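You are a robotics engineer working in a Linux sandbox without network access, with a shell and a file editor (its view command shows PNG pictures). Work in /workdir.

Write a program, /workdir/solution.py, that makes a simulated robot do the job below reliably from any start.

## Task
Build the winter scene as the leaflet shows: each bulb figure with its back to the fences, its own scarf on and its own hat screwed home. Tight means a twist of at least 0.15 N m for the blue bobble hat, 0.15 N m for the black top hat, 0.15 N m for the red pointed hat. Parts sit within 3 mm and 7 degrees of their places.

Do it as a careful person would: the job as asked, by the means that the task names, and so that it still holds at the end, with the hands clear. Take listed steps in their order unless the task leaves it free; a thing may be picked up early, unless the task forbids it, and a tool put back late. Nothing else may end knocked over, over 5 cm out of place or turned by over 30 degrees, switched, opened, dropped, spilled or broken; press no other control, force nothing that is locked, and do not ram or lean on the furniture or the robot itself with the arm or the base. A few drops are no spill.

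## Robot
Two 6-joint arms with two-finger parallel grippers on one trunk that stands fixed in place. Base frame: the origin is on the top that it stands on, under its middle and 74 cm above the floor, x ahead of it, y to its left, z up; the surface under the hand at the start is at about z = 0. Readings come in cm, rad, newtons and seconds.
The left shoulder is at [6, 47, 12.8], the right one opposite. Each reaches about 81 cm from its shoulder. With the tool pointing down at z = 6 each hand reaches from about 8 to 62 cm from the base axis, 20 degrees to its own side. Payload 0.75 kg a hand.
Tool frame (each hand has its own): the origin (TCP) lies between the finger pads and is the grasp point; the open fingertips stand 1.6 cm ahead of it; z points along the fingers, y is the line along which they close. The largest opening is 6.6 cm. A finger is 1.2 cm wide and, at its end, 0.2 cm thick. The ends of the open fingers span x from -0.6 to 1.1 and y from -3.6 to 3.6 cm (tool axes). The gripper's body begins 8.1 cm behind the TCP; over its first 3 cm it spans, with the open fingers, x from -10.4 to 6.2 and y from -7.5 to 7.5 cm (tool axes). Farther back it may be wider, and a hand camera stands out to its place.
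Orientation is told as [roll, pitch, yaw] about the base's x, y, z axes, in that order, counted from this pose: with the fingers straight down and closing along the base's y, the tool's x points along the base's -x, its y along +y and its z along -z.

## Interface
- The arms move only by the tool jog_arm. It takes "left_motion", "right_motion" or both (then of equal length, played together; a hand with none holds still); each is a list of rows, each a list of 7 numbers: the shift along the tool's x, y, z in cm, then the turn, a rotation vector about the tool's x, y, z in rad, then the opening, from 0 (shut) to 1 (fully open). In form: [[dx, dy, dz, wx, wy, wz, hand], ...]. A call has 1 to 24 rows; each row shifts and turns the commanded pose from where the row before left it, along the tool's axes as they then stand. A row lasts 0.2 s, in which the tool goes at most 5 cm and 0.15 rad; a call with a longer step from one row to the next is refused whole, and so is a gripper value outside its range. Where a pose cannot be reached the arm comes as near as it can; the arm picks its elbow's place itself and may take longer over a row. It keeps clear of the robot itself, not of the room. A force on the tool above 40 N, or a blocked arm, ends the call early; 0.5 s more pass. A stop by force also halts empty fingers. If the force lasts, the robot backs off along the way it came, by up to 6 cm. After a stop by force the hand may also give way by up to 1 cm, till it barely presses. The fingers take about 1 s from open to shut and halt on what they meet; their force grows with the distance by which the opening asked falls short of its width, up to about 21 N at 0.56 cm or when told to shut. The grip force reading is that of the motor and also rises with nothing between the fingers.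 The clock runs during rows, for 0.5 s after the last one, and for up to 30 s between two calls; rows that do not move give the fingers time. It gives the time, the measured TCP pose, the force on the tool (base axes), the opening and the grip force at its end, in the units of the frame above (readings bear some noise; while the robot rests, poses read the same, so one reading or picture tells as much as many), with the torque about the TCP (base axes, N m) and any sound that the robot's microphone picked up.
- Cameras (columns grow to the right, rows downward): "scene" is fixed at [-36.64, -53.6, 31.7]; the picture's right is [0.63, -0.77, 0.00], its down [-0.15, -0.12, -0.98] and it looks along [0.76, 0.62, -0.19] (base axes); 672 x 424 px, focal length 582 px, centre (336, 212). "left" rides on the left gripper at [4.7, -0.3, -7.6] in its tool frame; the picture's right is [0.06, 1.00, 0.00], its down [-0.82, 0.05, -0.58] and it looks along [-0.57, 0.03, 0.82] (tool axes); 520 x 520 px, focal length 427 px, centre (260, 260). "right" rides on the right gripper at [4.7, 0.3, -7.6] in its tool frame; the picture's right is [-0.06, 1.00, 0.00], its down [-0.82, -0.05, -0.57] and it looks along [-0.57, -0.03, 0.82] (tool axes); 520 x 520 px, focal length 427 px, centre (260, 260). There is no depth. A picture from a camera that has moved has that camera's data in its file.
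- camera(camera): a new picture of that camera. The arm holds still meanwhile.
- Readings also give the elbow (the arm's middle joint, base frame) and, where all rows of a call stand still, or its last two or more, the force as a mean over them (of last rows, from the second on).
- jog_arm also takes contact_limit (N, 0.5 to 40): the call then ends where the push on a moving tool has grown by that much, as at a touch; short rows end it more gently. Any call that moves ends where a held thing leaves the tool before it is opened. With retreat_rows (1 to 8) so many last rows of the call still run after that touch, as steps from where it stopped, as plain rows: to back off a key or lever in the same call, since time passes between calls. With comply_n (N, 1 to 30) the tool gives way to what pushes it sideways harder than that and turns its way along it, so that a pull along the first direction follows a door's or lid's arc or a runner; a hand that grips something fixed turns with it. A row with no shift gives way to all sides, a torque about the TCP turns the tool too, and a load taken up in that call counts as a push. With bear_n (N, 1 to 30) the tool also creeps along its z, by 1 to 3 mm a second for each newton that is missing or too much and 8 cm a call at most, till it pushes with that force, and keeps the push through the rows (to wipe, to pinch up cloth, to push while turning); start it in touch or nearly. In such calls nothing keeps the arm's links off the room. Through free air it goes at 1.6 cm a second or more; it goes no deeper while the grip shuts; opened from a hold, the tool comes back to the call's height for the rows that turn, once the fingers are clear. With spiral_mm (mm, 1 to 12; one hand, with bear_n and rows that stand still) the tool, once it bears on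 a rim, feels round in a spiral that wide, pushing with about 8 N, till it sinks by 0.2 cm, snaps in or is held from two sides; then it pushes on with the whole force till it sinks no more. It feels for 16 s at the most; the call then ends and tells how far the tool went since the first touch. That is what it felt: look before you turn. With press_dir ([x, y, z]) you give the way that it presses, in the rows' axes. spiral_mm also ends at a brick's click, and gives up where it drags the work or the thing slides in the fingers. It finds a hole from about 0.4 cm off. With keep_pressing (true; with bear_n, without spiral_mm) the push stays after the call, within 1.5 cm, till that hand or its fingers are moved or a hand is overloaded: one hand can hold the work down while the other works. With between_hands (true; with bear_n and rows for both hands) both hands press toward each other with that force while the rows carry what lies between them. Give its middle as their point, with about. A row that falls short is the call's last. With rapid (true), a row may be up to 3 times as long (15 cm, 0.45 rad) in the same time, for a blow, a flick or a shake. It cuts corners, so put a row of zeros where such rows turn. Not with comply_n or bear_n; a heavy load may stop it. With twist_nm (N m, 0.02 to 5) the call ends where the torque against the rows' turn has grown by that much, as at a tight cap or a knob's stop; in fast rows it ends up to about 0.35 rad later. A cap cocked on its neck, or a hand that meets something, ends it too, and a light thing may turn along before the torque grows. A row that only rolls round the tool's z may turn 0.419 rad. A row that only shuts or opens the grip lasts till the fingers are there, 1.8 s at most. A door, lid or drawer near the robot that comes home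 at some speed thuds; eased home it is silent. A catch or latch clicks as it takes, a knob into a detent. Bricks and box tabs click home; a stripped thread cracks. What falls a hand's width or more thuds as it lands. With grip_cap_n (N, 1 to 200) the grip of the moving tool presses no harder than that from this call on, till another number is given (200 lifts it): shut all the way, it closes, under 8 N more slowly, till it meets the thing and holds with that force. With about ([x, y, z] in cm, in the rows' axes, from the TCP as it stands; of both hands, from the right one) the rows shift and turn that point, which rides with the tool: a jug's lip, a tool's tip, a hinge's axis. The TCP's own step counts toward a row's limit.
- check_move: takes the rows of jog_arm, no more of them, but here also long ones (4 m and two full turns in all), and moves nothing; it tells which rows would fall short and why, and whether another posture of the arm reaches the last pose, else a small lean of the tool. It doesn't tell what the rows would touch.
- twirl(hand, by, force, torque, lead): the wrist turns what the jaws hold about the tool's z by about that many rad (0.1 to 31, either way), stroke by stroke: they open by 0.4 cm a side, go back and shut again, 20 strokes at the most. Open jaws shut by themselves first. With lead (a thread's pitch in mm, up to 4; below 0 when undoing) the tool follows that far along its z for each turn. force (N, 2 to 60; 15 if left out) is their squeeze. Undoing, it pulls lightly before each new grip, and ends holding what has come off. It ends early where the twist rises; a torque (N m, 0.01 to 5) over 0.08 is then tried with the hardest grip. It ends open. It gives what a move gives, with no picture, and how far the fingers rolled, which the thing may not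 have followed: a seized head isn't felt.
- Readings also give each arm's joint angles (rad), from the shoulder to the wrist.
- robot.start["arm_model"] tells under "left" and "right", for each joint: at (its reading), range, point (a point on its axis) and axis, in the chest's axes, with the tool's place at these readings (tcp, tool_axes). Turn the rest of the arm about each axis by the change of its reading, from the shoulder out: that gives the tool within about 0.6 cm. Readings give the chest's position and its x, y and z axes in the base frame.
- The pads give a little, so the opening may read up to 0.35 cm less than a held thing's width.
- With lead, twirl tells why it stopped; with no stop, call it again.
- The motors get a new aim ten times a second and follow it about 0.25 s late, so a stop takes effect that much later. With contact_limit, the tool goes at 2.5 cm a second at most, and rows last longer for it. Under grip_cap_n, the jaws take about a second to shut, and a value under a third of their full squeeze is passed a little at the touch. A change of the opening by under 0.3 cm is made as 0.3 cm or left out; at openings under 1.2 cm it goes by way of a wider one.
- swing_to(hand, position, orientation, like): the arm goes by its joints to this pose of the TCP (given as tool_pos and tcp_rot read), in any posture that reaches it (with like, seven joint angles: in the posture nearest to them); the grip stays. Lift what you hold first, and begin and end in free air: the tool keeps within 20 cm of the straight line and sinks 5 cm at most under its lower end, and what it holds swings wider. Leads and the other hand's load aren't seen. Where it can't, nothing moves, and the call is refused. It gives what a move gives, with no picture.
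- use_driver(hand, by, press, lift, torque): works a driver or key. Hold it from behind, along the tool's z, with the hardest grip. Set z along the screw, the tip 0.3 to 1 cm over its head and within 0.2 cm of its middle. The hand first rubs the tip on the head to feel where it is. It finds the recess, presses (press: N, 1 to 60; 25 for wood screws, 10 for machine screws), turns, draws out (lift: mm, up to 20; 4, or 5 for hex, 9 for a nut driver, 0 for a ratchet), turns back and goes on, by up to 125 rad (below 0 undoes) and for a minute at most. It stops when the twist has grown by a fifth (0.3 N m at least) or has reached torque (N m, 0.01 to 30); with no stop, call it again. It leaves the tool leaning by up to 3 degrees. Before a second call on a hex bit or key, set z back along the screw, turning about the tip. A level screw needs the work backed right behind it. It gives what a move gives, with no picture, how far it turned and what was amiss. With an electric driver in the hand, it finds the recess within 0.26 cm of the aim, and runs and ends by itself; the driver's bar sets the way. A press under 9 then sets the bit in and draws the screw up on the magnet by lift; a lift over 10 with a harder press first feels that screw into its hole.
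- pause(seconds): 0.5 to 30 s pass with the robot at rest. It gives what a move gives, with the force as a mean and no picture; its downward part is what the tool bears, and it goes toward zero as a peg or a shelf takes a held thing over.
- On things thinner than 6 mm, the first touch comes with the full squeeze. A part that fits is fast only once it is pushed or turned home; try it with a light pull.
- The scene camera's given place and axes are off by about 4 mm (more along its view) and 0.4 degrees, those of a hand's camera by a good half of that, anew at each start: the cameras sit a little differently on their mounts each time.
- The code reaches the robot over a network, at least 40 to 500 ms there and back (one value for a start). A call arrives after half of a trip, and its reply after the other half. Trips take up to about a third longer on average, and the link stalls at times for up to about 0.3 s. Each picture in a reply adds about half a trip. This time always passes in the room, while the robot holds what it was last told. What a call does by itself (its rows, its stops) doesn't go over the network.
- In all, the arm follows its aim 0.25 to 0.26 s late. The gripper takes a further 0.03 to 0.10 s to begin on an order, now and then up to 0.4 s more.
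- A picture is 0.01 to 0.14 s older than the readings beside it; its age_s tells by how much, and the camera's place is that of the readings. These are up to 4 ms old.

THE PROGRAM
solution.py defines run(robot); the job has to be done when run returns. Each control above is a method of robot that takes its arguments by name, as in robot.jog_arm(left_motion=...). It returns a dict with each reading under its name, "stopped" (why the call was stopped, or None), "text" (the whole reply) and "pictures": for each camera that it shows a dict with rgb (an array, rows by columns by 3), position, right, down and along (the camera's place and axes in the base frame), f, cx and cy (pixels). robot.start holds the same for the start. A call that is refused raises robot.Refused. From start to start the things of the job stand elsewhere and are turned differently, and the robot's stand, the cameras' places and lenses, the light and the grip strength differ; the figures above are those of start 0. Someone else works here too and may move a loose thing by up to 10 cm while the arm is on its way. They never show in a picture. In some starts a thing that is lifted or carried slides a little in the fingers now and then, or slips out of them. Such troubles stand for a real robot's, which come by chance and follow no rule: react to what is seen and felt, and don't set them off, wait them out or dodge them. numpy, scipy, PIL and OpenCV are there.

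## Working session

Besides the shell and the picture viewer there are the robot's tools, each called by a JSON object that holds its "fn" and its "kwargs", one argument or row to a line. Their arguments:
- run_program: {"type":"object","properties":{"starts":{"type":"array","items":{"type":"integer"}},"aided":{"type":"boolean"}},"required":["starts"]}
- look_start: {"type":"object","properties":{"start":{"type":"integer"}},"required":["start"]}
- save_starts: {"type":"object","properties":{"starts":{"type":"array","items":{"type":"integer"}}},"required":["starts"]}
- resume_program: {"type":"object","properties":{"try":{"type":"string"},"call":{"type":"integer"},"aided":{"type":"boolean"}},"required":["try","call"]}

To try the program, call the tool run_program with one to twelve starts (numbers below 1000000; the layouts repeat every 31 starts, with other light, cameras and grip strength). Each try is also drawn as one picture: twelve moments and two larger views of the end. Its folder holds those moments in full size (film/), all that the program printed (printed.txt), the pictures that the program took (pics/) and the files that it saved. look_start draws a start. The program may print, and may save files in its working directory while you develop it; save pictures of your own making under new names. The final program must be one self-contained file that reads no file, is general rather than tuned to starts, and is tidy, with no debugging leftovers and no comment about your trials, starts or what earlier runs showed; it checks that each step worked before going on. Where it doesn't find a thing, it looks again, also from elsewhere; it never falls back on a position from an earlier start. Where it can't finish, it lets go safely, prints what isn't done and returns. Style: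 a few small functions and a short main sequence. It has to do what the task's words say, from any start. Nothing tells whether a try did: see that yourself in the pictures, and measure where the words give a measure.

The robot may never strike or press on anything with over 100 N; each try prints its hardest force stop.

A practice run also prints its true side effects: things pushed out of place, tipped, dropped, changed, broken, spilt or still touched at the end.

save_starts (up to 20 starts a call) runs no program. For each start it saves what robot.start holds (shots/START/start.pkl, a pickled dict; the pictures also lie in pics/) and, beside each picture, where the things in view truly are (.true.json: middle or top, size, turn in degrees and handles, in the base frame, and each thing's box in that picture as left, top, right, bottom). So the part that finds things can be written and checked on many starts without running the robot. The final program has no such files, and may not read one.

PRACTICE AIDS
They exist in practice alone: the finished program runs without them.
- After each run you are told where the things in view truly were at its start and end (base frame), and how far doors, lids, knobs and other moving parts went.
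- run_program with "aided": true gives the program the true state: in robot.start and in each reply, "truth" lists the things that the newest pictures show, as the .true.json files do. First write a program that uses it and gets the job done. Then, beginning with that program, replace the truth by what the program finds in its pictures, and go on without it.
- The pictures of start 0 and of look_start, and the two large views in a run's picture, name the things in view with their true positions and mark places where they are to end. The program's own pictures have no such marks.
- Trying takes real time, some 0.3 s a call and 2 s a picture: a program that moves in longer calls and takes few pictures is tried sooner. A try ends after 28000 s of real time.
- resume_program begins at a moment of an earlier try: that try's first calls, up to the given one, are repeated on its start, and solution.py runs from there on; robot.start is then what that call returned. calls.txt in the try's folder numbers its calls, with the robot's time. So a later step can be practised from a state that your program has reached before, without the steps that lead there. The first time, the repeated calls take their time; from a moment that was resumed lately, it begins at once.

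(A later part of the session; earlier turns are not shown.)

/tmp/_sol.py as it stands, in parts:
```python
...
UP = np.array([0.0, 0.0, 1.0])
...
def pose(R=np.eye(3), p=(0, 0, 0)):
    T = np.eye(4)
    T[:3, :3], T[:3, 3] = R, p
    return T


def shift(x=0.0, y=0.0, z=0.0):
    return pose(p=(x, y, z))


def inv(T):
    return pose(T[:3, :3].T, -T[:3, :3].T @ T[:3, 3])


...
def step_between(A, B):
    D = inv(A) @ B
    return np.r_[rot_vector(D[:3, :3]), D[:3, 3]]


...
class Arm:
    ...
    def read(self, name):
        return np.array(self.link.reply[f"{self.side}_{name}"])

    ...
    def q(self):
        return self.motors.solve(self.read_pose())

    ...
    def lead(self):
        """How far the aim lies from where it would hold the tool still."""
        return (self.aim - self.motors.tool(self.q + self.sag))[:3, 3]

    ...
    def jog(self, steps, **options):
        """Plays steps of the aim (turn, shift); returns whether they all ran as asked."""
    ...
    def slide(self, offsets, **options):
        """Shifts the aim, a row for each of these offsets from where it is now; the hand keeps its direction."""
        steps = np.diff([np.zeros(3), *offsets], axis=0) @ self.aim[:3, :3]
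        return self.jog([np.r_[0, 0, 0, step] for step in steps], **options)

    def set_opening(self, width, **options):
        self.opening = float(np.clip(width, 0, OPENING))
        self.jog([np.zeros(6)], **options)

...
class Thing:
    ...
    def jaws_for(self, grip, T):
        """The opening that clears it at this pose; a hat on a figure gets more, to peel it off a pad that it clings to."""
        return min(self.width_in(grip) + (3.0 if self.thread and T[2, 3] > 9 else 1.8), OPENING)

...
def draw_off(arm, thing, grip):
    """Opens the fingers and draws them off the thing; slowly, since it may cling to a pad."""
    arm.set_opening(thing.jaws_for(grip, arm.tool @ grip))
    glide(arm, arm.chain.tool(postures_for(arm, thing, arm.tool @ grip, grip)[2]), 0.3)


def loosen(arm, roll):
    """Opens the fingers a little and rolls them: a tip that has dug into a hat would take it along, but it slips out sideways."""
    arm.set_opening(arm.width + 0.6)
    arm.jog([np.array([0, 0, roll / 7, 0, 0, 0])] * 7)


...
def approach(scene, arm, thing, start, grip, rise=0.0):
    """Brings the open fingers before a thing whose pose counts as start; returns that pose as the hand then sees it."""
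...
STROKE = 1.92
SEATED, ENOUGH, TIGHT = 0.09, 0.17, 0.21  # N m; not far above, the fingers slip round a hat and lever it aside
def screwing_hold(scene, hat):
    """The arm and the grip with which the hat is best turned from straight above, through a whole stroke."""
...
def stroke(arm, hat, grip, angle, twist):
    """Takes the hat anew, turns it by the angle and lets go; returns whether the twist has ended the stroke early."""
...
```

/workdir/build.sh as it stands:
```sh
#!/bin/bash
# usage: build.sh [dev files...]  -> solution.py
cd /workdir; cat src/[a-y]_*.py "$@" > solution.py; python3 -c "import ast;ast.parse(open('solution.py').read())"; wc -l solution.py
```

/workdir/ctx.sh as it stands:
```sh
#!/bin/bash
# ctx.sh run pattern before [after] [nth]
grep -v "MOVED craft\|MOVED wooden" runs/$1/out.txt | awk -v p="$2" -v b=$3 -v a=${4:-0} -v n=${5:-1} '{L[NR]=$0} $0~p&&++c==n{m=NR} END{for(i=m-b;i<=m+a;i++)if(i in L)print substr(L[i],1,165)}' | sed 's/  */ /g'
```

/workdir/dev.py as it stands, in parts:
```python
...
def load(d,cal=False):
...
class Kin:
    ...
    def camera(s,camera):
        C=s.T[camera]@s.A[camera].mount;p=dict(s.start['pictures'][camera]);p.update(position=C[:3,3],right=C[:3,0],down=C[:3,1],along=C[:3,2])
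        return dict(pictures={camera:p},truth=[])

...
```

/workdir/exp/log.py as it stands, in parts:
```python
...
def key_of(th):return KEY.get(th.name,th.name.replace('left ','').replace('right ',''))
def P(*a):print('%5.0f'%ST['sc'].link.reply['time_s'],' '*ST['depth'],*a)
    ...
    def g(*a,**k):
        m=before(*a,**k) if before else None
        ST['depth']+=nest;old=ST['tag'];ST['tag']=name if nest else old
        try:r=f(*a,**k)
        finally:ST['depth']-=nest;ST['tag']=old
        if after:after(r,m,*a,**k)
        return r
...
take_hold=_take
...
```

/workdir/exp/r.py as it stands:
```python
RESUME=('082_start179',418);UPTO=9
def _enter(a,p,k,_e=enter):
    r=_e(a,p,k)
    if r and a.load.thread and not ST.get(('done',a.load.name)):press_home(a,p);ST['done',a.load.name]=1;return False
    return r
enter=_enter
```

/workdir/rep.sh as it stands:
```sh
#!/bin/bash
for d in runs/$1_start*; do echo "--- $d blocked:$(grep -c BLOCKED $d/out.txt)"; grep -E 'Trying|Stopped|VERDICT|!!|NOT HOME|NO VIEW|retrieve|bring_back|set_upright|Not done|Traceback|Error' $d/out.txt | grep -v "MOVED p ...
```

```bash
cd /workdir; ./rep.sh 096 200 16; grep -h TIGHTCHECK runs/096*/out.txt | awk '{print $(NF-3),$NF}' | sort | uniq -c; grep -h "TIGHTCHECK f" runs/096*/out.txt
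```

```text
--- runs/096_start231 blocked:0
 2185   set_upright
 2368   set_upright
 2674  VERDICT OK cpu248 real1721
--- runs/096_start232 blocked:2
 2114  VERDICT OK cpu210 real1484
--- runs/096_start233 blocked:2
Trying again: the plaque is not found.
 2771  VERDICT OK cpu247 real1703
--- runs/096_start234 blocked:3
  272   !! stopped in row 1 (left hand): the held thing left the tool;  [] [(array([ 0.36, -0.38,  1.82,  0.39,  1.19, -0.1 ]), array([ 35., -28.,  31.]), array([-0.3,  0.9,  0. ]))] advance
Trying again: the right arm was stopped on its way.
Trying again: the penguin has slipped out of the fingers.
Trying again: the bobble hat is no longer where it was.
 2163   set_upright
 2583  VERDICT OK cpu218 real1636
--- runs/096_start235 blocked:1
  533   NOT HOME d[-0.19 -0.14  0.43] t0.7 y0.2 [ 1.8 -2.6 11.5] 2.42
  724   NOT HOME d[-0.14  0.    0.42] t0.4 y0.0 [-1.6 -2.4  5.5] 5.57
 2094  VERDICT OK cpu199 real1455
--- runs/096_start236 blocked:2
Trying again: the yellow scarf is no longer where it was.
 2501   set_upright
 2543   set_upright
 2714   !! stopped in row 4 (left hand): the held thing left the tool;  [] [(array([-0.15, -0.18,  1.92,  0.06,  1.42, -0.2 ]), array([36., 50., 18.]), array([-0.1,  0.6,  1.3]))] advance
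Trying again: the right tree has slipped out of the fingers.
Trying again: there is no way to bring the right tree to its place.
Not done: right tree.
 3147  VERDICT ['right tree 25.01 t0 y0'] cpu350 real1938
--- runs/096_start237 blocked:0
  866   set_upright
Trying again: the top hat is no longer where it was.
 2127   set_upright
 2385  VERDICT OK cpu214 real1549
--- runs/096_start238 blocked:2
  700   set_upright
 2150   set_upright
 2526  VERDICT OK cpu195 real1571
--- runs/096_start239 blocked:4
  968   NOT HOME d[-0.06 -0.12  0.83] t0.6 y-0.2 [ 4.   7.7 -0.1] 5.63
 2226   NOT HOME d[0.1  0.06 0.3 ] t1.1 y0.7 [ 2.7 -1.6  3.4] 2.22
 2320  VERDICT OK cpu230 real1616
--- runs/096_start240 blocked:2
Trying again: the top hat is no longer where it was.
Trying again: the left fence has slipped out of the fingers.
 2141   !!  ['heard: thud'] [(array([ 0.09, -0.56,  1.9 , -0.02,  1.42,  0.12]), array([31., 45., 30.]), array([ 4.5, -0.2,  4.3]))] review
Trying again: there is no way to bring the left fence to its place.
Not done: left fence, left tree, right tree.
 2745  VERDICT ['left fence 9.37 t0 y1', 'left tree 9.96 t0 y0', 'right tree 33.88 t0 y0'] cpu284 real1745
--- runs/096_start241 blocked:2
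 1932   set_upright
Trying again: there is no way to bring the right tree to its place.
 2508  VERDICT OK cpu228 real1640
--- runs/096_start242 blocked:3
 2453  VERDICT OK cpu180 real1514
      1 False 0.0
      6 True -1.0
     14 True 0.0
      6 True 1.0
      5 True 2.0
      1 True 3.0
      1 True 5.0
      2 True 6.0
```

```bash
cd /workdir; for d in runs/096*; do grep -E "TIGHTCHECK.*deg (3|5|6)" $d/out.txt | while read l; do echo "$d $l"; done; done; for d in runs/096*; do if grep -qE "TIGHTCHECK.*deg (3|5|6)" $d/out.txt; then echo $d; grep -E "turned|TIGHTCHECK" $d/out.txt | cut -c1-150; fi; done; cat exp/t6.py | head -40
```

```text
runs/096_start233 2879  TIGHTCHECK top hat right True further deg 5.0
runs/096_start240 2898  TIGHTCHECK pointed hat right True further deg 3.0
runs/096_start242 2557  TIGHTCHECK top hat left True further deg 6.0
runs/096_start242 2614  TIGHTCHECK pointed hat left True further deg 6.0
runs/096_start233
 1523   turned 0.83 of 1.92 -> 12.3 left True [' w3.36 tq0.13', '! w3.36 tq-0.09']
 1545   turned 0.40 of 0.42 -> 12.7 left True ['! w3.36 tq-0.09', '! w3.36 tq0.12']
 1832   turned 0.92 of 1.92 -> 12.4 right True [' w3.50 tq0.12', '! w3.50 tq-0.13']
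 1848   turned 0.23 of 0.42 -> 12.6 right True ['! w3.50 tq-0.13', '! w3.36 tq-0.06']
 2106   turned 1.02 of 1.92 -> 12.5 right True [' w3.36 tq0.11', '! w3.36 tq-0.12']
 2124   turned 0.32 of 0.42 -> 12.8 right True ['! w3.36 tq-0.12', '! w3.46 tq-0.05']
 2806  turned 0.03 of 0.42 -> 12.7 left True ['! w3.46 tq-0.05', '! w3.50 tq-0.07']
 2819  TIGHTCHECK bobble hat left True further deg 1.0
 2864  turned 0.35 of 0.42 -> 13.0 right True ['! w3.50 tq-0.07', '! w3.36 tq-0.07']
 2879  TIGHTCHECK top hat right True further deg 5.0
 2912  turned 0.08 of 0.42 -> 12.9 right True ['! w3.36 tq-0.07', '! w3.36 tq0.07']
 2926  TIGHTCHECK pointed hat right True further deg 0.0
runs/096_start240
 1369   turned 0.88 of 1.92 -> 12.3 left True [' w3.33 tq0.11', '! w3.33 tq-0.01']
 1388   turned 0.40 of 0.42 -> 12.7 left False ['! w3.33 tq-0.01', ' w3.33 tq0.34']
 1398   turned 0.03 of 0.42 -> 12.8 left True [' w3.33 tq0.34', '! w3.47 tq-0.01']
 1689   turned 0.85 of 1.92 -> 12.3 right True [' w3.38 tq0.13', '! w3.37 tq-0.09']
 1707   turned 0.27 of 0.42 -> 12.6 right True ['! w3.37 tq-0.09', '! w3.33 tq-0.06']
 2035   turned 1.06 of 1.92 -> 12.5 right True [' w3.33 tq0.12', '! w3.33 tq-0.07']
 2053   turned 0.29 of 0.42 -> 12.8 right True ['! w3.33 tq-0.07', '! w3.42 tq-0.03']
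 2781  turned 0.02 of 0.42 -> 12.8 left True ['! w3.42 tq-0.03', '! w3.43 tq0.02']
 2797  TIGHTCHECK bobble hat left True further deg 2.0
 2837  turned 0.11 of 0.42 -> 12.9 right True ['! w3.43 tq0.02', '! w3.33 tq0.07']
 2852  TIGHTCHECK top hat right True further deg 0.0
 2882  turned 0.06 of 0.42 -> 12.6 right True ['! w3.33 tq0.07', '! w3.49 tq0.08']
 2898  TIGHTCHECK pointed hat right True further deg 3.0
runs/096_start242
 1289   turned 0.99 of 1.92 -> 12.4 left True [' w3.32 tq0.13', '! w3.35 tq-0.05']
 1308   turned 0.31 of 0.42 -> 12.8 left True ['! w3.35 tq-0.05', '! w3.48 tq-0.13']
 1608   turned 1.04 of 1.92 -> 12.5 left True [' w3.35 tq0.09', '! w3.32 tq-0.07']
 1624   turned 0.18 of 0.42 -> 12.7 left True ['! w3.32 tq-0.07', '! w3.48 tq0.10']
 1885   turned 1.11 of 1.92 -> 12.5 left True [' w3.35 tq0.11', '! w3.35 tq-0.06']
 1901   turned 0.14 of 0.42 -> 12.7 left True ['! w3.35 tq-0.06', '! w3.38 tq-0.07']
 2493  turned 0.07 of 0.42 -> 12.8 left True ['! w3.38 tq-0.07', '! w3.32 tq0.06']
 2509  TIGHTCHECK bobble hat left True further deg -1.0
 2542  turned 0.13 of 0.42 -> 12.8 left True ['! w3.32 tq0.06', '! w3.35 tq0.08']
 2557  TIGHTCHECK top hat left True further deg 6.0
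 2597  turned 0.16 of 0.42 -> 12.8 left True ['! w3.35 tq0.08', '! w3.32 tq0.00']
 2614  TIGHTCHECK pointed hat left True further deg 6.0
def run(robot):
    import sys
    sys.stdout=open('out.txt','w',buffering=1);np.set_printoptions(precision=3,suppress=True,linewidth=170)
    def tr():
        T=robot.camera(camera='right')['truth'];return [(t['name'][:9],t['centre'],t['yaw'],t['tilt']) for t in T if any(w in t['name'] for w in('top hat','snowman','plaque'))]
    def jog(rows,**k):
        r=robot.jog_arm(left_motion=rows,**k);print('%.1f'%r['time_s'],r['stopped'],r['left_tool_pos'],'q6',r['left_joint angles'][-1],'w',r['left_grip_width'],r['left_grip_force'],'tq',r['left_ft_torque'],'f',r['left_force'],[l for l in r['text'].split('\n') if 'sound' in l or 'hear' in l]);return r
    op=5.15/6.6
    jog([[0,0,0,0,0,-.4,op]]*3);print(tr())
    for s in range(6):
        jog([[0,0,0,0,0,0,0]]);n=0
        for k in range(4):
            r=jog([[0,0,.005,0,0,.1,0]]*8,twist_nm=.25);n+=1;print('   ',tr())
            if r['stopped']:break
        if r['stopped']:
            for k in range(8):
                jog([[0,0,0,0,0,.03,0]]*2+[[0,0,0,0,0,0,0]]*3);print('   ',tr())
            jog([[0,0,0,0,0,0,op]]);print(tr());break
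        jog([[0,0,0,0,0,0,op]]);jog([[0,0,0,0,0,-.4,op]]*8);print(tr())
```

```bash
cd /workdir; ./ctx.sh 096_start236 "left the tool" 8 40 | cut -c1-180 | grep -v sinktrace; echo; ./ctx.sh 096_start240 "fence has slipped" 12 45 | cut -c1-180| grep -v sinktrace
```

```text
 2654 home d[ 0.43 0.24 -0. ] t1.3 y0.3 [-0.4 -0.9 13.8] 2.26
 2661 == left tree 2 cpu220 real1665 mem417 call1173
 2670 near [220, 221] m1.07(l0.41 s0.66 n185) Terr[-0.05 -0.04 -0.03] tilt 0/0 | d[ 0.14 0.06 -0.05] t0.0 y0.0
 2670 == right tree 1 cpu221 real1669 mem417 call1178
 2681 near [222, 223] m1.08(l0.45 s0.64 n181) Terr[-0.05 -0.08 -0.05] tilt 0/0 
 2681 plan left p0 @[0. 0. 7.7] in
 2689 last 224 m0.79(l0.35 s0.70 n94) [0.03 0.06 0.01] Terr[-0.02 -0.02 -0.04] tilt 0/0
 2695 grasp left 2.26 [-0.04 0. 0.1 ]
 2714 !! stopped in row 4 (left hand): the held thing left the tool; [] [(array([-0.15, -0.18, 1.92, 0.06, 1.42, -0.2 ]), array([36., 50., 18.]), array([-0.1, 
Trying again: the right tree has slipped out of the fingers.
 2718 review
 2742 near bobble hat [227, 228, 229, 230] m1.14(l0.55 s0.59 n182) Terr[-0.06 -0.17 -0.09] tilt 0/0 | d[-0.16 -0.01 -0.05] t0.0 y-0.0
 2742 near top hat [227, 228, 229, 230] m1.05(l0.38 s0.67 n222) Terr[-0. -0.06 -0.05] tilt 0/0 | d[ 0.1 0.04 -0.05] t0.0 y2.3
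 2742 near pointed hat [227, 228, 229, 230] m1.36(l0.59 s0.78 n305) Terr[ 0.04 -0.05 -0.11] tilt 0/0 | d[ 0.03 -0.09 -0.08] t0.0 y-0.0
 2742 near left fence [227, 228, 229, 230] m0.78(l0.15 s0.63 n415) Terr[ 0.01 -0. 0.18] tilt 0/0 yaw0 | d[-0.13 -0.02 0.16] t0.0 y0.0
 2742 near right fence [227, 228, 229, 230] m0.88(l0.19 s0.69 n760) Terr[ 0.02 -0.02 0.11] tilt 0/0 yaw0 | d[-0.09 -0.06 0.09] t0.5 y0.1
 2742 near left tree [227, 228, 229, 230] m1.23(l0.48 s0.75 n218) Terr[-0.04 -0.02 0.01] tilt 0/0 | d[ 0.11 0.07 -0.01] t0.0 y5.2
 2742 == right tree 2 cpu238 real1714 mem417 call1209
 2789 find right tree [231, 232, 233, 234, 235, 236, 237, 238] m1.08(l0.45 s0.63 n456) Terr[-0.03 -0.14 0.02] tilt 100/101
 2801 near [239, 240] m1.06(l0.42 s0.65 n220) Terr[-0.05 -0.09 -0.01] tilt 101/101 
Trying again: there is no way to bring the right tree to its place.
 2823 review
 2846 near bobble hat [243, 244, 245, 246] m1.18(l0.55 s0.63 n188) Terr[-0.03 -0.12 -0.04] tilt 0/0 | d[-0.1 -0.09 0.01] t0.0 y1.9
 2846 near top hat [243, 244, 245, 246] m1.05(l0.39 s0.66 n217) Terr[ 0.02 -0.07 -0.04] tilt 0/0 | d[ 0.12 0.05 -0.03] t0.0 y-0.4
 2846 near pointed hat [243, 244, 245, 246] m1.38(l0.61 s0.78 n304) Terr[ 0.06 -0.05 -0.1 ] tilt 0/0 | d[ 0.04 -0.09 -0.06] t0.0 y-0.0
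 2846 near left fence [243, 244, 245, 246] m0.78(l0.13 s0.65 n424) Terr[ 0.02 -0.01 0.16] tilt 0/0 yaw-0 | d[-0.14 -0.03 0.14] t0.0 y-0.1
 2846 near right fence [243, 244, 245, 246] m0.87(l0.19 s0.68 n741) Terr[ 0.03 -0.03 0.11] tilt 0/0 yaw0 | d[-0.08 -0.04 0.09] t0.0 y0.2
 2846 near left tree [243, 244, 245, 246] m1.24(l0.48 s0.76 n225) Terr[-0.03 -0.02 0. ] tilt 0/0 | d[ 0.12 0.08 -0.02] t0.0 y0.7
 2846 == right tree 3 cpu262 real1770 mem417 call1245
 2868 near [247, 248] m1.09(l0.41 s0.68 n232) Terr[-0.04 -0.1 0.01] tilt 101/101 
Trying again: there is no way to bring the right tree to its place.
 2889 review
 2913 near bobble hat [251, 252, 253, 254] m1.16(l0.54 s0.62 n188) Terr[-0.06 -0.13 -0.06] tilt 0/0 | d[-0.12 -0.03 -0.02] t0.0 y-0.0
 2913 near top hat [251, 252, 253, 254] m1.06(l0.40 s0.66 n220) Terr[-0.01 -0.07 -0.05] tilt 0/0 | d[ 0.1 0.03 -0.04] t0.0 y2.0
 2913 near pointed hat [251, 252, 253, 254] m1.37(l0.60 s0.77 n302) Terr[ 0.04 -0.04 -0.11] tilt 0/0 | d[ 0.02 -0.09 -0.07] t0.0 y-1.3
 2913 near left fence [251, 252, 253, 254] m0.83(l0.19 s0.63 n414) Terr[ 0. -0.02 0.17] tilt 0/0 yaw0 | d[-0.14 -0.01 0.15] t0.0 y0.1
 2913 near right fence [251, 252, 253, 254] m0.92(l0.24 s0.69 n757) Terr[ 0. -0.02 0.11] tilt 0/0 yaw0 | d[-0.08 -0.02 0.08] t0.0 y0.1
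 2913 near left tree [251, 252, 253, 254] m1.20(l0.47 s0.73 n214) Terr[-0.05 -0.03 0.02] tilt 0/0 | d[ 0.12 0.06 -0.01] t0.0 y0.0
 2913 == right tree 4 cpu283 real1810 mem417 call1264
 2935 near [255, 256] m1.07(l0.43 s0.65 n220) Terr[-0.06 -0.09 -0.01] tilt 101/101 
Trying again: there is no way to bring the right tree to its place.
 2956 review
 2979 near bobble hat [259, 260, 261, 262] m1.21(l0.55 s0.66 n214) Terr[-0.05 -0.16 -0.08] tilt 0/0 | d[-0.15 -0.03 -0.04] t0.0 y-0.0
 2979 near top hat [259, 260, 261, 262] m1.06(l0.41 s0.65 n216) Terr[-0. -0.06 -0.04] tilt 0/0 | d[ 0.1 0.03 -0.04] t0.0 y1.6
 2979 near pointed hat [259, 260, 261, 262] m1.36(l0.60 s0.77 n300) Terr[ 0.05 -0.06 -0.11] tilt 0/0 | d[ 0.04 -0.1 -0.08] t0.0 y-0.0
 2979 near left fence [259, 260, 261, 262] m0.81(l0.15 s0.66 n428) Terr[ 0.01 -0.03 0.15] tilt 0/0 yaw-0 | d[-0.15 -0.03 0.13] t0.0 y-0.1
 2979 near right fence [259, 260, 261, 262] m0.94(l0.24 s0.70 n773) Terr[ 0.03 -0.02 0.1 ] tilt 0/0 yaw0 | d[-0.07 -0.04 0.08] t0.0 y0.2
 2979 near left tree [259, 260, 261, 262] m1.24(l0.48 s0.76 n224) Terr[-0.04 -0.04 0. ] tilt 0/0 | d[ 0.14 0.06 -0.02] t0.0 y-1.4
 2979 == right tree 5 cpu304 real1849 mem417 call1283

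 2048 stroke right lead [ 0.03 -0. -0.02] sag 0.00 moved [-0. 0.02 0. ] bend 1.06 False
 2053 turned 0.29 of 0.42 -> 12.8 right True ['! w3.33 tq-0.07', '! w3.42 tq-0.03']
 2057 == top hat 4 cpu159 real1286 mem417 call899
 2068 near [171, 172] m0.98(l0.39 s0.68 n130) Terr[ 0.02 -0.06 0.04] tilt 0/0 | d[ 0.06 -0.15 0.04] t0.2 y-0.3
 2068 == left fence 1 cpu160 real1291 mem417 call904
 2078 near [173, 174] m0.88(l0.06 s0.82 n332) Terr[0.23 0.01 0.19] tilt 0/0 yaw-1 
 2078 find left fence [173, 174] m0.74(l0.07 s0.67 n277) Terr[ 0.2 1.37 -0.07] tilt 0/0 yaw-1
 2078 plan left p0 @[0. 0. 5.2] in
 2089 last 175 m0.85(l0.16 s0.73 n140) [-0.05 -0.01 0. ] Terr[0.18 0. 0.19] tilt 0/0 yaw-1
 2096 grasp left 0.71 [-0.18 0. 0.01]
 2126 base s0.92 n104 d[-0.03 -0.04 0. ] t0.0 y-0.2
 2126 load [177, 178, 179] s0.75 n437 d[-0.29 -0.03 -0.73] t3.7 y-0.1 Tmm[-0.5 0.4 1.1] tilt 4/4 yaw-1
Trying again: the left fence has slipped out of the fingers.
 2139 review
 2141 !! ['heard: thud'] [(array([ 0.09, -0.56, 1.9 , -0.02, 1.42, 0.12]), array([31., 45., 30.]), array([ 4.5, -0.2, 4.3]))] review
 2163 near bobble hat [181, 182, 183, 184] m1.29(l0.59 s0.70 n299) Terr[0.08 0.04 0.03] tilt 0/0 | d[-0. 0.05 0.07] t0.0 y-0.0
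 2163 near top hat [181, 182, 183, 184] m1.24(l0.46 s0.78 n266) Terr[-0.01 -0.02 -0.04] tilt 0/0 | d[-0.03 -0.01 -0.04] t0.0 y-2.1
 2163 near pointed hat [181, 182, 183, 184] m1.44(l0.61 s0.84 n347) Terr[-0.15 0.03 -0.08] tilt 0/0 | d[-0.04 -0.03 -0.05] t0.0 y-0.3
 2163 == right fence 1 cpu174 real1365 mem417 call943
 2176 near [185, 186] m0.84(l0.15 s0.69 n440) Terr[0.17 0.02 0.06] tilt 0/0 yaw-1 
 2176 find right fence [185, 186] m0.43(l0.09 s0.34 n224) Terr[-0.1 0.05 0.49] tilt 9/0 yaw5
 2176 plan left p10 @[-3.1 0. 4.9] in
 2190 last 187 m0.69(l0.06 s0.70 n134) [ 0.01 0.02 -0.02] Terr[0.18 0.04 0.04] tilt 0/0 yaw-1
 2197 grasp left 0.7 [-0.03 0. 0.03]
 2223 base s0.86 n123 d[ 0.01 0. -0.01] t0.0 y-0.1
 2223 load [189, 190, 191] s0.72 n407 d[ 0.06 -0.03 0.16] t0.4 y-0.3 Tmm[0.1 0.2 0.5] tilt 0/1 yaw-0
 2242 lineup 18s d[-0.01 0.02 -0.12] t0.7 y0.1
 2254 home d[0.07 0.03 0.29] t1.3 y0.5 [ 0.9 2.5 11.3] 0.7
 2259 == right fence 2 cpu184 real1430 mem417 call987
 2270 near [192, 193] m0.90(l0.19 s0.71 n425) Terr[-0.03 -0.03 0.12] tilt 0/0 yaw-1 | d[-0.01 0. 0.1 ] t0.0 y0.6
 2270 find right fence [192, 193] m0.90(l0.19 s0.71 n433) Terr[-0.03 -0.03 0.12] tilt 0/0 yaw-1
 2270 == left fence 2 cpu189 real1447 mem417 call992
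 2317 find left fence [194, 195, 196, 197, 198, 199, 200, 201] m0.11(l-0.05 s0.17 n145) Terr[-7.84 22.1 -0.28] tilt 0/0 yaw72
 2430 find left fence 20 m0.67(l0.06 s0.61 n892) Terr[ 0.46 -1.1 -0.12] tilt 86/95
 2447 near [222, 223] m0.88(l0.20 s0.68 n484) Terr[ 0.31 -0.14 -0.02] tilt 95/95 
 2447 find left fence [222, 223] m0.86(l0.18 s0.67 n475) Terr[ 0.31 -0.14 -0.03] tilt 95/95
Trying again: there is no way to bring the left fence to its place.
 2470 review
 2491 near bobble hat [226, 227, 228, 229] m1.31(l0.61 s0.71 n314) Terr[0.08 0.03 0.05] tilt 0/0 | d[0. 0.02 0.09] t0.0 y0.0
 2491 near top hat [226, 227, 228, 229] m1.31(l0.51 s0.80 n285) Terr[ 0.01 0.05 -0.02] tilt 0/0 | d[ 0. -0.01 -0.02] t0.0 y0.0
 2491 near pointed hat [226, 227, 228, 229] m1.41(l0.59 s0.82 n344) Terr[-0.14 0.01 -0.09] tilt 0/0 | d[-0.03 -0.01 -0.06] t0.0 y3.8
 2491 near right fence [226, 227, 228, 229] m0.88(l0.21 s0.67 n558) Terr[-0.05 0. 0.13] tilt 0/0 yaw-1 | d[0.05 0.01 0.11] t0.0 y0.6
 2491 == left fence 3 cpu221 real1586 mem417 call1073
 2507 near [230, 231] m0.88(l0.21 s0.67 n486) Terr[ 0.31 -0.15 -0.03] tilt 95/95 
 2507 find left fence [230, 231] m0.31(l0.04 s0.27 n193) Terr[-0.09 -1.41 -0. ] tilt 93/95
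Trying again: there is no way to bring the left fence to its place.
 2530 review
 2552 near bobble hat [234, 235, 236, 237] m1.32(l0.61 s0.71 n318) Terr[0.08 0.05 0.04] tilt 0/0 | d[-0.02 0.03 0.08] t0.0 y2.2
 2552 near top hat [234, 235, 236, 237] m1.27(l0.46 s0.81 n287) Terr[ 0.01 0.07 -0.03] tilt 0/0 | d[-0.01 0. -0.02] t0.0 y-2.2
 2552 near pointed hat [234, 235, 236, 237] m1.39(l0.59 s0.80 n338) Terr[-0.13 0.02 -0.09] tilt 0/0 | d[-0.04 0. -0.06] t0.0 y2.4
 2552 near right fence [234, 235, 236, 237] m0.86(l0.21 s0.65 n536) Terr[-0.03 0.01 0.11] tilt 0/0 yaw-0 | d[ 0.05 -0.01 0.09] t0.0 y0.7
 2552 == left fence 4 cpu239 real1638 mem417 call1091
 2568 near [238, 239] m0.89(l0.20 s0.69 n501) Terr[ 0.32 -0.15 -0.03] tilt 95/95 
 2568 find left fence [238, 239] m0.88(l0.20 s0.68 n493) Terr[ 0.32 -0.15 -0.03] tilt 95/95
Trying again: there is no way to bring the left fence to its place.
 2591 review
 2612 near bobble hat [242, 243, 244, 245] m1.32(l0.61 s0.71 n317) Terr[0.11 0.03 0.03] tilt 0/0 | d[0.01 0.06 0.08] t0.0 y0.0
```

```bash
cd /workdir; for d in runs/*; do if grep -q "twist_nm=.25" $d/solution.py 2>/dev/null; then echo $d; cut -c1-230 $d/out.txt | tail -32; fi; done; grep -E "== top hat|== pointed|== left fence" runs/096_start242/out.txt; ./ctx.sh 096_start242 "turned 1.04" 3 8 | cut -c1-170;  ./ctx.sh 096_start242 "TIGHTCHECK bobble" 0 20 | cut -c1-170
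```

```text
runs/032_start3
290.4 None [23.97, 9.73, 11.67] q6 -2.028 w 4.0 33.2 tq [0.0, 0.05, 0.08] f [0.7, -2.0, 2.6] []
    [('pale blue', [24.1, 12.6, 0.9], -7.0, 0), ('snowman b', [23.9, 9.8, 6.5], -9.0, 2), ('black top', [24.0, 9.8, 12.0], 178.0, 2)]
291.8 None [24.0, 9.77, 11.65] q6 -2.03 w 5.2 0.1 tq [-0.1, 0.0, 0.01] f [0.0, 0.0, 1.0] []
294.1 None [23.91, 9.8, 11.49] q6 1.148 w 5.2 0.0 tq [0.1, -0.02, -0.08] f [1.2, -2.1, 1.6] []
[('pale blue', [24.1, 12.6, 0.9], -7.0, 0), ('snowman b', [23.7, 9.9, 6.5], -9.0, 0), ('black top', [23.7, 9.9, 11.9], 179.0, 0)]
296.2 None [23.9, 9.83, 11.48] q6 1.161 w 4.0 32.9 tq [-0.31, -0.07, -0.15] f [-1.2, 3.5, -0.1] []
298.5 None [23.88, 9.77, 11.44] q6 0.372 w 4.0 33.0 tq [0.14, 0.14, 0.14] f [0.3, -2.9, 3.1] []
    [('pale blue', [24.1, 12.6, 0.9], -7.0, 0), ('snowman b', [23.7, 9.9, 6.5], -9.0, 1), ('black top', [23.8, 10.0, 11.9], 137.0, 1)]
301.1 None [23.86, 9.8, 11.43] q6 -0.429 w 4.0 32.9 tq [-0.17, -0.01, 0.1] f [-2.0, 1.2, 1.0] []
    [('pale blue', [24.1, 12.6, 0.9], -7.0, 0), ('snowman b', [23.8, 10.0, 6.5], -10.0, 1), ('black top', [23.8, 10.1, 11.9], 91.0, 1)]
303.7 None [23.88, 9.77, 11.36] q6 -1.225 w 4.0 32.7 tq [0.3, 0.19, 0.1] f [1.3, -3.8, 6.5] []
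    [('pale blue', [24.1, 12.6, 0.9], -7.0, 0), ('snowman b', [23.8, 9.9, 6.5], -9.0, 2), ('black top', [24.0, 10.0, 11.8], 45.0, 2)]
306.6 stopped in row 8 (left hand): the torque grew by the amount asked; the commanded pose is now the measured one [23.91, 9.75, 11.32] q6 -1.885 w 4.0 33.3 tq [-0.07, -0.14, -0.03] f [-1.0, 2.5, -0.3] []
    [('pale blue', [24.1, 12.6, 0.9], -7.0, 0), ('snowman b', [23.8, 9.9, 6.5], -10.0, 1), ('black top', [24.0, 9.9, 11.8], 10.0, 1)]
308.6 None [23.89, 9.78, 11.33] q6 -1.911 w 4.0 32.9 tq [-0.18, -0.03, 0.63] f [-2.8, 3.9, -0.1] []
    [('pale blue', [24.1, 12.7, 0.9], -8.0, 0), ('snowman b', [23.8, 9.9, 6.5], -11.0, 1), ('black top', [23.9, 9.9, 11.8], 9.0, 1)]
310.6 None [23.98, 9.76, 11.33] q6 -1.972 w 4.04 33.3 tq [0.12, 0.13, 0.66] f [0.5, -2.4, 2.2] []
    [('pale blue', [24.1, 12.6, 0.9], -8.0, 0), ('snowman b', [23.8, 9.9, 6.5], -11.0, 1), ('black top', [23.9, 9.8, 11.8], 8.0, 1)]
312.6 None [24.02, 9.8, 11.33] q6 -2.033 w 4.08 33.6 tq [-0.18, -0.07, 0.52] f [-1.8, 4.1, -0.5] []
    [('pale blue', [24.1, 12.6, 0.9], -8.0, 0), ('snowman b', [23.8, 9.9, 6.5], -11.0, 1), ('black top', [23.8, 9.9, 11.8], 9.0, 1)]
314.5 None [24.08, 9.83, 11.32] q6 -2.096 w 4.08 32.9 tq [-0.16, -0.01, 0.52] f [-0.2, 1.5, 0.2] []
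    [('pale blue', [24.1, 12.6, 0.9], -8.0, 0), ('snowman b', [23.7, 9.9, 6.5], -11.0, 0), ('black top', [23.7, 9.9, 11.8], 9.0, 0)]
316.1 stopped in row 3 (left hand): the held thing left the tool; the commanded pose is now the measured one [24.15, 9.73, 11.31] q6 -2.169 w 0.0 24.8 tq [-0.06, -0.06, 0.05] f [0.9, -0.1, -0.1] []
    [('pale blue', [24.1, 12.6, 0.9], -8.0, 0), ('snowman b', [22.5, 10.2, 6.6], -8.0, 14), ('black top', [21.2, 10.4, 11.8], 12.0, 14)]
318.1 None [24.21, 9.72, 11.33] q6 -2.225 w 0.0 25.2 tq [-0.06, -0.05, 0.07] f [0.2, -0.3, 0.3] []
    [('pale blue', [24.1, 12.6, 0.9], -8.0, 0), ('snowman b', [22.5, 10.1, 6.7], -8.0, 14), ('black top', [21.3, 10.4, 11.8], 12.0, 14)]
320.1 None [24.16, 9.7, 11.33] q6 -2.286 w 0.0 24.8 tq [-0.05, -0.06, 0.1] f [1.1, -1.0, -0.7] []
    [('pale blue', [24.1, 12.6, 0.9], -8.0, 0), ('snowman b', [22.5, 10.1, 6.7], -8.0, 14), ('black top', [21.2, 10.4, 11.8], 12.0, 14)]
322.1 None [24.16, 9.72, 11.33] q6 -2.346 w 0.0 25.6 tq [-0.05, -0.06, 0.07] f [-1.9, 2.3, -1.0] []
    [('pale blue', [24.1, 12.6, 0.9], -8.0, 0), ('snowman b', [22.5, 10.1, 6.7], -8.0, 14), ('black top', [21.2, 10.4, 11.8], 12.0, 14)]
323.9 None [24.21, 9.71, 11.32] q6 -2.351 w 5.16 0.1 tq [-0.09, -0.09, 0.0] f [-0.4, 0.2, 0.0] []
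[('pale blue', [24.1, 12.6, 0.9], -8.0, 0), ('snowman b', [22.4, 10.1, 6.7], -8.0, 15), ('black top', [21.1, 10.3, 11.8], 12.0, 15)]
runs/034_start5
[39.3, 7.25, 12.47] 3.34 [('pale bl', [31.0, 2.9, 0.9], -172.0, 0), ('penguin', [39.5, 7.1, 6.5], -173.0, 1), ('blue bo', [39.5, 7.2, 12.4], 78.0, 1)]
994.0 stopped in row 19 (left hand): the torque grew by  [39.48, 7.5, 12.42] q6 -0.49 w 3.34 28.5 tq [0.02, 0.04, -0.12] f [1.7, -1.5, 0.1] 
     [('pale bl', [31.0, 2.9, 0.9], -172.0, 0), ('penguin', [39.5, 7.0, 6.5], -174.0, 0), ('blue bo', [39.5, 7.1, 12.4], 0.0, 0)]
995.3  [39.48, 7.5, 12.42] q6 -0.49 w 5.14 0.0 tq [0.07, 0.04, 0.0] f [1.2, -1.3, 0.8] 
     [('pale bl', [31.0, 2.9, 0.9], -172.0, 0), ('penguin', [39.5, 7.0, 6.5], -174.0, 0), ('blue bo', [39.5, 7.0, 12.4], 0.0, 0)]
997.0  [39.45, 7.49, 12.42] q6 0.901 w 5.14 0.0 tq [0.01, -0.05, -0.09] f [-1.2, 1.5, -0.3] 
     [('pale bl', [31.0, 2.9, 0.9], -172.0, 0), ('penguin', [39.5, 7.0, 6.5], -174.0, 0), ('blue bo', [39.5, 7.0, 12.4], 0.0, 0)]
998.1  [39.45, 7.49, 12.42] q6 0.906 w 5.14 0.1 tq [-0.01, -0.05, -0.08] f [-0.6, 0.9, 0.0] 
     [('pale bl', [31.0, 2.9, 0.9], -172.0, 0), ('penguin', [39.5, 7.0, 6.5], -174.0, 0), ('blue bo', [39.5, 7.0, 12.4], 0.0, 0)]
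999.5  [39.46, 7.45, 12.42] q6 0.909 w 3.34 29.0 tq [0.02, 0.01, 0.0] f [1.1, -1.7, 0.4] 
     [('pale bl', [31.0, 2.9, 0.9], -172.0, 0), ('penguin', [39.5, 7.2, 6.5], -172.0, 2), ('blue bo', [39.5, 7.3, 12.4], 2.0, 2)]
1000.8 stopped in row 4 (left hand): the torque grew by t [39.37, 7.33, 12.43] q6 0.801 w 3.36 29.2 tq [0.07, 0.02, -0.07] f [1.2, -1.5, 1.9] 
     [('pale bl', [31.0, 2.9, 0.9], -172.0, 0), ('penguin', [39.5, 7.1, 6.5], -172.0, 1), ('blue bo', [39.5, 7.2, 12.4], 1.0, 1)]
1002.1  [39.37, 7.33, 12.43] q6 0.801 w 3.36 28.6 tq [0.06, -0.03, -0.07] f [1.5, -1.2, 1.5] 
     [('pale bl', [31.0, 2.9, 0.9], -172.0, 0), ('penguin', [39.5, 7.1, 6.5], -172.0, 1), ('blue bo', [39.5, 7.2, 12.4], 1.0, 1)]
1003.2  [39.39, 7.31, 12.43] q6 0.801 w 5.16 0.0 tq [0.08, 0.02, -0.11] f [2.7, -2.8, 2.5] 
     [('pale bl', [31.0, 2.9, 0.9], -172.0, 0), ('penguin', [39.5, 7.0, 6.5], -172.0, 0), ('blue bo', [39.5, 7.0, 12.4], 1.0, 0)]
1004.4  [39.24, 7.47, 13.91] q6 0.803 w 5.16 0.0 tq [-0.05, -0.08, -0.11] f [-2.9, 2.9, -3.5] 
     [('pale bl', [31.0, 2.9, 0.9], -172.0, 0), ('penguin', [39.5, 7.0, 6.5], -172.0, 0), ('blue bo', [39.5, 7.0, 12.4], 1.0, 0)]
1005.7  [39.37, 7.32, 17.72] q6 0.805 w 5.16 0.0 tq [0.0, -0.09, -0.11] f [-8.4, 9.5, -4.9] 
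     [('pale bl', [31.0, 2.9, 0.9], -172.0, 0), ('penguin', [39.5, 7.0, 6.5], -172.0, 0), ('blue bo', [39.5, 7.0, 12.4], 1.0, 0)]
runs/036_start5
1030.5  q6 -0.682 w 0.0 tq -0.09 f [-2.5, 4.8, -1.0] [('pen', [39.5, 6.1, 6.6], -172.0, 10), ('blu', [39.6, 5.0, 12.4], 2.0, 10)]
1031.6  q6 -0.67 w 0.0 tq -0.09 f [2.5, -1.1, 1.2] [('pen', [39.5, 6.1, 6.6], -172.0, 10), ('blu', [39.6, 5.0, 12.4], 2.0, 10)]
1032.6  q6 -0.658 w 0.0 tq -0.09 f [2.5, -2.3, 0.7] [('pen', [39.5, 6.1, 6.6], -172.0, 10), ('blu', [39.6, 5.0, 12.4], 2.0, 10)]
1033.7  q6 -0.648 w 0.0 tq -0.08 f [-3.1, 4.5, -1.8] [('pen', [39.5, 6.1, 6.6], -172.0, 10), ('blu', [39.6, 5.0, 12.4], 2.0, 10)]
1034.7  q6 -0.635 w 0.0 tq -0.12 f [-3.5, 4.4, -1.3] [('pen', [39.6, 6.1, 6.6], -172.0, 10), ('blu', [39.6, 5.0, 12.4], 2.0, 10)]
1035.7  q6 -0.623 w 0.0 tq -0.09 f [-4.2, 4.8, -2.5] [('pen', [39.6, 6.1, 6.6], -172.0, 10), ('blu', [39.7, 5.0, 12.4], 2.0, 10)]
1036.8  q6 -0.611 w 0.0 tq -0.08 f [-6.5, 6.1, -2.0] [('pen', [39.6, 6.1, 6.6], -172.0, 10), ('blu', [39.7, 5.0, 12.4], 2.0, 10)]
1037.8  q6 -0.597 w 0.0 tq -0.08 f [-5.5, 7.0, -2.5] [('pen', [39.6, 6.1, 6.6], -172.0, 10), ('blu', [39.7, 5.0, 12.4], 2.0, 10)]
1038.8  q6 -0.585 w 0.0 tq -0.09 f [-3.5, 4.6, -1.2] [('pen', [39.6, 6.1, 6.6], -172.0, 10), ('blu', [39.7, 5.0, 12.4], 2.0, 10)]
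again
1045.1  q6 -0.862 w 0.0 tq 0.11 f [-1.5, 0.4, -0.3] [('pen', [39.5, 6.0, 6.6], -172.0, 11), ('blu', [39.6, 4.9, 12.4], 2.0, 11)]
1050.5  q6 -1.15 w 0.0 tq 0.1 f [2.1, -2.0, 2.0] [('pen', [39.4, 6.0, 6.6], -172.0, 11), ('blu', [39.4, 4.8, 12.4], 2.0, 11)]
1055.9  q6 -1.442 w 0.0 tq 0.08 f [6.0, -6.7, 3.1] [('pen', [39.4, 5.9, 6.6], -172.0, 12), ('blu', [39.3, 4.6, 12.4], 2.0, 12)]
1061.4  q6 -1.728 w 0.0 tq 0.09 f [2.8, -3.3, 2.1] [('pen', [39.3, 5.8, 6.7], -172.0, 13), ('blu', [39.2, 4.6, 12.4], 2.0, 13)]
1066.8  q6 -2.018 w 0.0 tq 0.08 f [-0.6, 1.1, -0.5] [('pen', [39.3, 5.9, 6.7], -172.0, 12), ('blu', [39.2, 4.6, 12.5], 2.0, 12)]
1072.3  q6 -2.306 w 0.0 tq 0.08 f [0.8, -0.4, 0.7] [('pen', [39.3, 5.9, 6.7], -172.0, 12), ('blu', [39.2, 4.6, 12.5], 2.0, 12)]
1077.7  q6 -2.595 w 0.0 tq 0.13 f [-5.4, 7.8, -2.2] [('pen', [39.3, 5.9, 6.7], -172.0, 12), ('blu', [39.2, 4.6, 12.5], 2.0, 12)]
1083.2  q6 -2.887 w 0.0 tq 0.06 f [-1.8, 0.7, -1.1] [('pen', [39.3, 5.9, 6.7], -172.0, 12), ('blu', [39.2, 4.6, 12.5], 2.0, 12)]
back
1084.2  q6 -2.883 w 0.0 tq -0.11 f [-1.3, 1.9, -1.3] [('pen', [39.3, 5.9, 6.7], -172.0, 12), ('blu', [39.2, 4.6, 12.5], 2.0, 12)]
1085.3  q6 -2.876 w 0.0 tq -0.12 f [1.0, -0.9, 0.6] [('pen', [39.3, 5.9, 6.7], -172.0, 12), ('blu', [39.2, 4.6, 12.5], 2.0, 12)]
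1086.3  q6 -2.866 w 0.0 tq -0.12 f [0.6, -0.5, 0.8] [('pen', [39.3, 5.9, 6.7], -172.0, 12), ('blu', [39.2, 4.6, 12.5], 2.0, 12)]
1087.3  q6 -2.852 w 0.0 tq -0.14 f [1.5, -1.2, 0.1] [('pen', [39.3, 5.9, 6.7], -172.0, 12), ('blu', [39.2, 4.6, 12.5], 2.0, 12)]
1088.3  q6 -2.841 w 0.0 tq -0.11 f [1.9, -1.3, 0.1] [('pen', [39.3, 5.9, 6.7], -172.0, 12), ('blu', [39.2, 4.6, 12.5], 2.0, 12)]
1089.4  q6 -2.829 w 0.0 tq -0.1 f [1.5, -1.7, 0.5] [('pen', [39.3, 5.9, 6.7], -172.0, 12), ('blu', [39.2, 4.6, 12.5], 2.0, 12)]
1090.4  q6 -2.817 w 0.0 tq -0.13 f [1.0, 0.2, 0.8] [('pen', [39.3, 5.9, 6.7], -172.0, 12), ('blu', [39.2, 4.6, 12.5], 2.0, 12)]
1091.5  q6 -2.805 w 0.0 tq -0.09 f [1.7, -1.6, 0.6] [('pen', [39.3, 5.9, 6.7], -172.0, 12), ('blu', [39.2, 4.6, 12.5], 2.0, 12)]
1092.5  q6 -2.793 w 0.0 tq -0.11 f [1.5, -2.0, 0.6] [('pen', [39.3, 5.9, 6.7], -172.0, 12), ('blu', [39.2, 4.6, 12.5], 2.0, 12)]
1093.5  q6 -2.78 w 0.0 tq -0.11 f [3.5, -4.0, -0.6] [('pen', [39.3, 5.9, 6.7], -172.0, 12), ('blu', [39.2, 4.6, 12.5], 2.0, 12)]
1094.6  q6 -2.768 w 0.0 tq -0.1 f [4.4, -5.7, 1.4] [('pen', [39.3, 5.9, 6.7], -172.0, 12), ('blu', [39.2, 4.6, 12.5], 2.0, 12)]
1095.6  q6 -2.756 w 0.0 tq -0.08 f [4.8, -5.3, 1.3] [('pen', [39.3, 5.9, 6.7], -172.0, 12), ('blu', [39.2, 4.6, 12.5], 2.0, 12)]
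1097.9  q6 -2.756 w 5.1 tq -0.01 f [2.1, 0.7, 1.5] [('pen', [38.9, 4.9, 6.7], -174.0, 20), ('blu', [38.2, 3.0, 12.3], 0.0, 20)]
 1323  == top hat 1 cpu109 real918 mem417 call565
 1440  == top hat 2 cpu113 real968 mem417 call615
 1629  == top hat 3 cpu115 real1049 mem417 call689
 1638  == pointed hat 1 cpu115 real1054 mem417 call694
 1734  == pointed hat 2 cpu119 real1093 mem417 call741
 1908  == pointed hat 3 cpu121 real1162 mem417 call809
 1918  == left fence 1 cpu121 real1166 mem417 call814
 2037  == left fence 2 cpu130 real1221 mem417 call863
 1585 stroke left lead [ 0.25 0.07 -0.67] sag 0.12 moved [ 0.11 -0.11 -0.01] bend 1.42 True
 1596 edge 2 [ 0.07 -0.15 0.41] 0.6 -> [-0. -0.08 0.23] 0.3 lead [ 0.06 0.12 -1.32]
 1602 stroke left lead [ 0.07 0.11 -1.17] sag 0.12 moved [ 0.04 0.05 -0.04] bend 1.42 False
 1608 turned 1.04 of 1.92 -> 12.5 left True [' w3.35 tq0.09', '! w3.32 tq-0.07']
 1618 stroke left lead [ 0.01 0.05 -0. ] sag 0.00 moved [0.01 0.02 0.02] bend 1.43 False
 1624 turned 0.18 of 0.42 -> 12.7 left True ['! w3.32 tq-0.07', '! w3.48 tq0.10']
 1629 == top hat 3 cpu115 real1049 mem417 call689
 1638 near [125, 126] m0.95(l0.33 s0.69 n134) Terr[-0.05 -0.03 0.01] tilt 0/0 | d[-0.04 0.03 0.04] t0.1 y2.9
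 1638 == pointed hat 1 cpu115 real1054 mem417 call694
 1648 near [127, 128] m1.24(l0.50 s0.74 n158) Terr[0.03 0.03 0.05] tilt 109/109 
 1648 plan right p70 @[0. 0. 1.7] in
 1662 last 129 m0.62(l0.35 s0.59 n67) [-0.01 0.02 -0. ] Terr[0.02 0.05 0.04] tilt 109/109
 2509 TIGHTCHECK bobble hat left True further deg -1.0
 2519 near [186, 187] m0.95(l0.42 s0.65 n124) Terr[-0.07 -0.05 0.05] tilt 0/0 | d[-0.01 -0.05 0.1 ] t0.0 y-1.0
 2523 last 188 m0.48(l0.31 s0.52 n49) [-0.01 -0.04 -0. ] Terr[-0.07 -0.09 0.04] tilt 0/0
 2537 stroke left lead [ 0.16 0.31 -0.68] sag 0.13 moved [0.05 0.04 0. ] bend 1.43 False
 2542 turned 0.13 of 0.42 -> 12.8 left True ['! w3.32 tq0.06', '! w3.35 tq0.08']
 2557 near [189, 190] m1.12(l0.41 s0.75 n142) Terr[-0.03 -0.01 -0.02] tilt 3/0 | d[ 0.02 -0.07 0.04] t3.0 y0.9
 2557 TIGHTCHECK top hat left True further deg 6.0
 2568 near [191, 192] m1.21(l0.56 s0.65 n171) Terr[-0.07 -0.12 -0.05] tilt 0/0 | d[-0.07 0.06 0.02] t0.0 y-4.6
 2576 last 193 m0.70(l0.29 s0.74 n83) [-0.04 -0.03 -0.01] Terr[-0.1 -0.15 -0.07] tilt 0/0
 2591 stroke left lead [-0.17 0.16 -0.61] sag 0.17 moved [ 0.02 0.02 -0. ] bend 1.74 False
 2597 turned 0.16 of 0.42 -> 12.8 left True ['! w3.35 tq0.08', '! w3.32 tq0.00']
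 2614 near [194, 195] m1.18(l0.48 s0.70 n172) Terr[-0.01 -0.07 -0.08] tilt 0/0 | d[-0.02 -0. -0.01] t0.0 y4.9
 2614 TIGHTCHECK pointed hat left True further deg 6.0
```

```bash
cd /workdir; cat > _y.py <<'E'
import pickle,sys
def recs(n):
    f=open('/workdir/runs/%s/log.pkl'%n,'rb')
    while True:
        try:yield pickle.load(f)
        except EOFError:return
for n,hat,fig,t0 in (('096_start242','top hat','snowman',1620),('096_start242','pointed','elf',1900),('096_start233','top hat','snowman',1848),('096_start240','pointed','elf',2050)):
    out=[];last=None
    for k,r in enumerate(recs(n)):
        if r['t']<t0 or not r['truth']:continue
        h=[t for t in r['truth'] if hat in t['name']];f=[t for t in r['truth'] if fig in t['name']]
        if h and f:
            v=(h[0]['yaw'],f[0]['yaw'],h[0]['tilt'])
            if v!=last:out.append('%d:%s rel %d'%(r['t'],v,(v[0]-v[1])%360));last=v
    print(n,hat,out)
E
python3 _y.py; tail -32 runs/034_start5/solution.py | head -30
```

```text
import numpy as np,sys
def run(robot):
    sys.stdout=open('out.txt','w',buffering=1)
    def tr():
        T=robot.camera(camera='scene')['truth']+robot.camera(camera='left')['truth'];return list({t['name']:(t['name'][:7],t['centre'],t['yaw'],t['tilt']) for t in T if any(w in t['name'] for w in('bobble','penguin','plaque'))}.values())
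    def jog(rows,**k):
        r=robot.jog_arm(left_motion=rows,**k);print('%.1f'%r['time_s'],(r['stopped'] or '')[:50],r['left_tool_pos'],'q6',r['left_joint angles'][-1],'w',r['left_grip_width'],r['left_grip_force'],'tq',r['left_ft_torque'],'f',r['left_force'],'\n    ',tr());return r
    print(robot.start['left_tool_pos'],robot.start['left_grip_width'],tr())
    op=5.15/6.6
    r=jog([[0,0,.0046,0,0,.08,0]]*24,twist_nm=.25)
    jog([[0,0,0,0,0,0,op]]);jog([[0,0,0,0,0,-1.4/5,op]]*5);jog([[0,0,0,0,0,0,op]]*2);jog([[0,0,0,0,0,0,0]])
    r=jog([[0,0,.0046,0,0,.08,0]]*24,twist_nm=.25)
    jog([[0,0,0,0,0,0,0]]*3);jog([[0,0,0,0,0,0,op]]);jog([[0,0,-1,0,0,0,op]]*2);jog([[0,0,-1,0,0,0,op]]*3)Traceback (most recent call last):
  File "/workdir/_y.py", line 10, in <module>
    if r['t']<t0 or not r['truth']:continue
       ^^^^^^^^^
TypeError: '<' not supported between instances of 'NoneType' and 'int'
```

```bash
cd /workdir; sed -i "s/r\['t'\]/r['read']['time_s']/g" _y.py; python3 _y.py
```

```text
096_start242 top hat ['1632:(112.0, 161.0, 0) rel 311', '2550:(106.0, 161.0, 0) rel 305']
096_start242 pointed ['1911:(171.0, 161.0, 0) rel 10', '2607:(164.0, 160.0, 0) rel 4']
096_start233 top hat ['1856:(67.0, -150.0, 0) rel 217', '2873:(61.0, -151.0, 0) rel 212']
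096_start240 pointed ['2062:(-162.0, -74.0, 0) rel 272', '2892:(-165.0, -74.0, 0) rel 269']
```

```bash
cd /workdir; cat > exp/curve.py <<'E'

def yaws(sc,arm,h):
    T=sc.link.robot.camera(camera=arm.side)['truth'];g=lambda T,th:next((t['yaw'] for t in T if key_of(th) in t['name'] and 'board' not in t['name']),None)
    if g(T,h.base) is None or g(T,h) is None:T=T+sc.link.robot.camera(camera='scene')['truth']
    a,b=g(T,h),g(T,h.base)
    return 'hat %s fig %s rel %s'%(a,b,None if None in(a,b) else (a-b)%360)
def st(sc,arm,h,tag):P('CURVE',tag,'q6 %.3f tq %.2f w %.2f gf %.0f'%(arm.q[5],arm.read('ft_torque')[2],arm.width,arm.read('grip_force')),arm.read('force'),yaws(sc,arm,h))
def screw_home(scene,hat):
    arm,grip=screwing_hold(scene,hat);approach(scene,arm,hat,shift(*hat.pose[:3,3]),grip)
    while not stroke(arm,hat,grip,STROKE,SEATED):pass
    st(scene,arm,hat,'seated')
    for rep in range(2):
        start=pose(p=hat.pose[:3,3]);back=step_between(arm.tool,start@inv(grip));arm.jog([back*[0,0,.125,0,0,0]]*8)
        st(scene,arm,hat,'back');take_hold(arm,hat,start,grip);st(scene,arm,hat,'shut')
        if arm.lead[2]>0:arm.slide([-arm.lead*UP])
        for k in range(14 if rep==0 else 8):
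            arm.jog([np.array([0,0,.015,0,0,0])]*2+[np.zeros(6)]*2);st(scene,arm,hat,k)
            if arm.width<3:break
        loosen(arm,-.35);st(scene,arm,hat,'loosened');arm.set_opening(hat.jaws_for(grip,hat.pose))
    hat.placed,hat.tight=False,True;hat.turned=12.6;draw_off(arm,hat,grip)
E
echo "RESUME=('096_start242',615);UPTO=9" > exp/r.py; ./build.sh src/z_main.py exp/log.py exp/curve.py exp/r.py
```

```text
2591 solution.py
```

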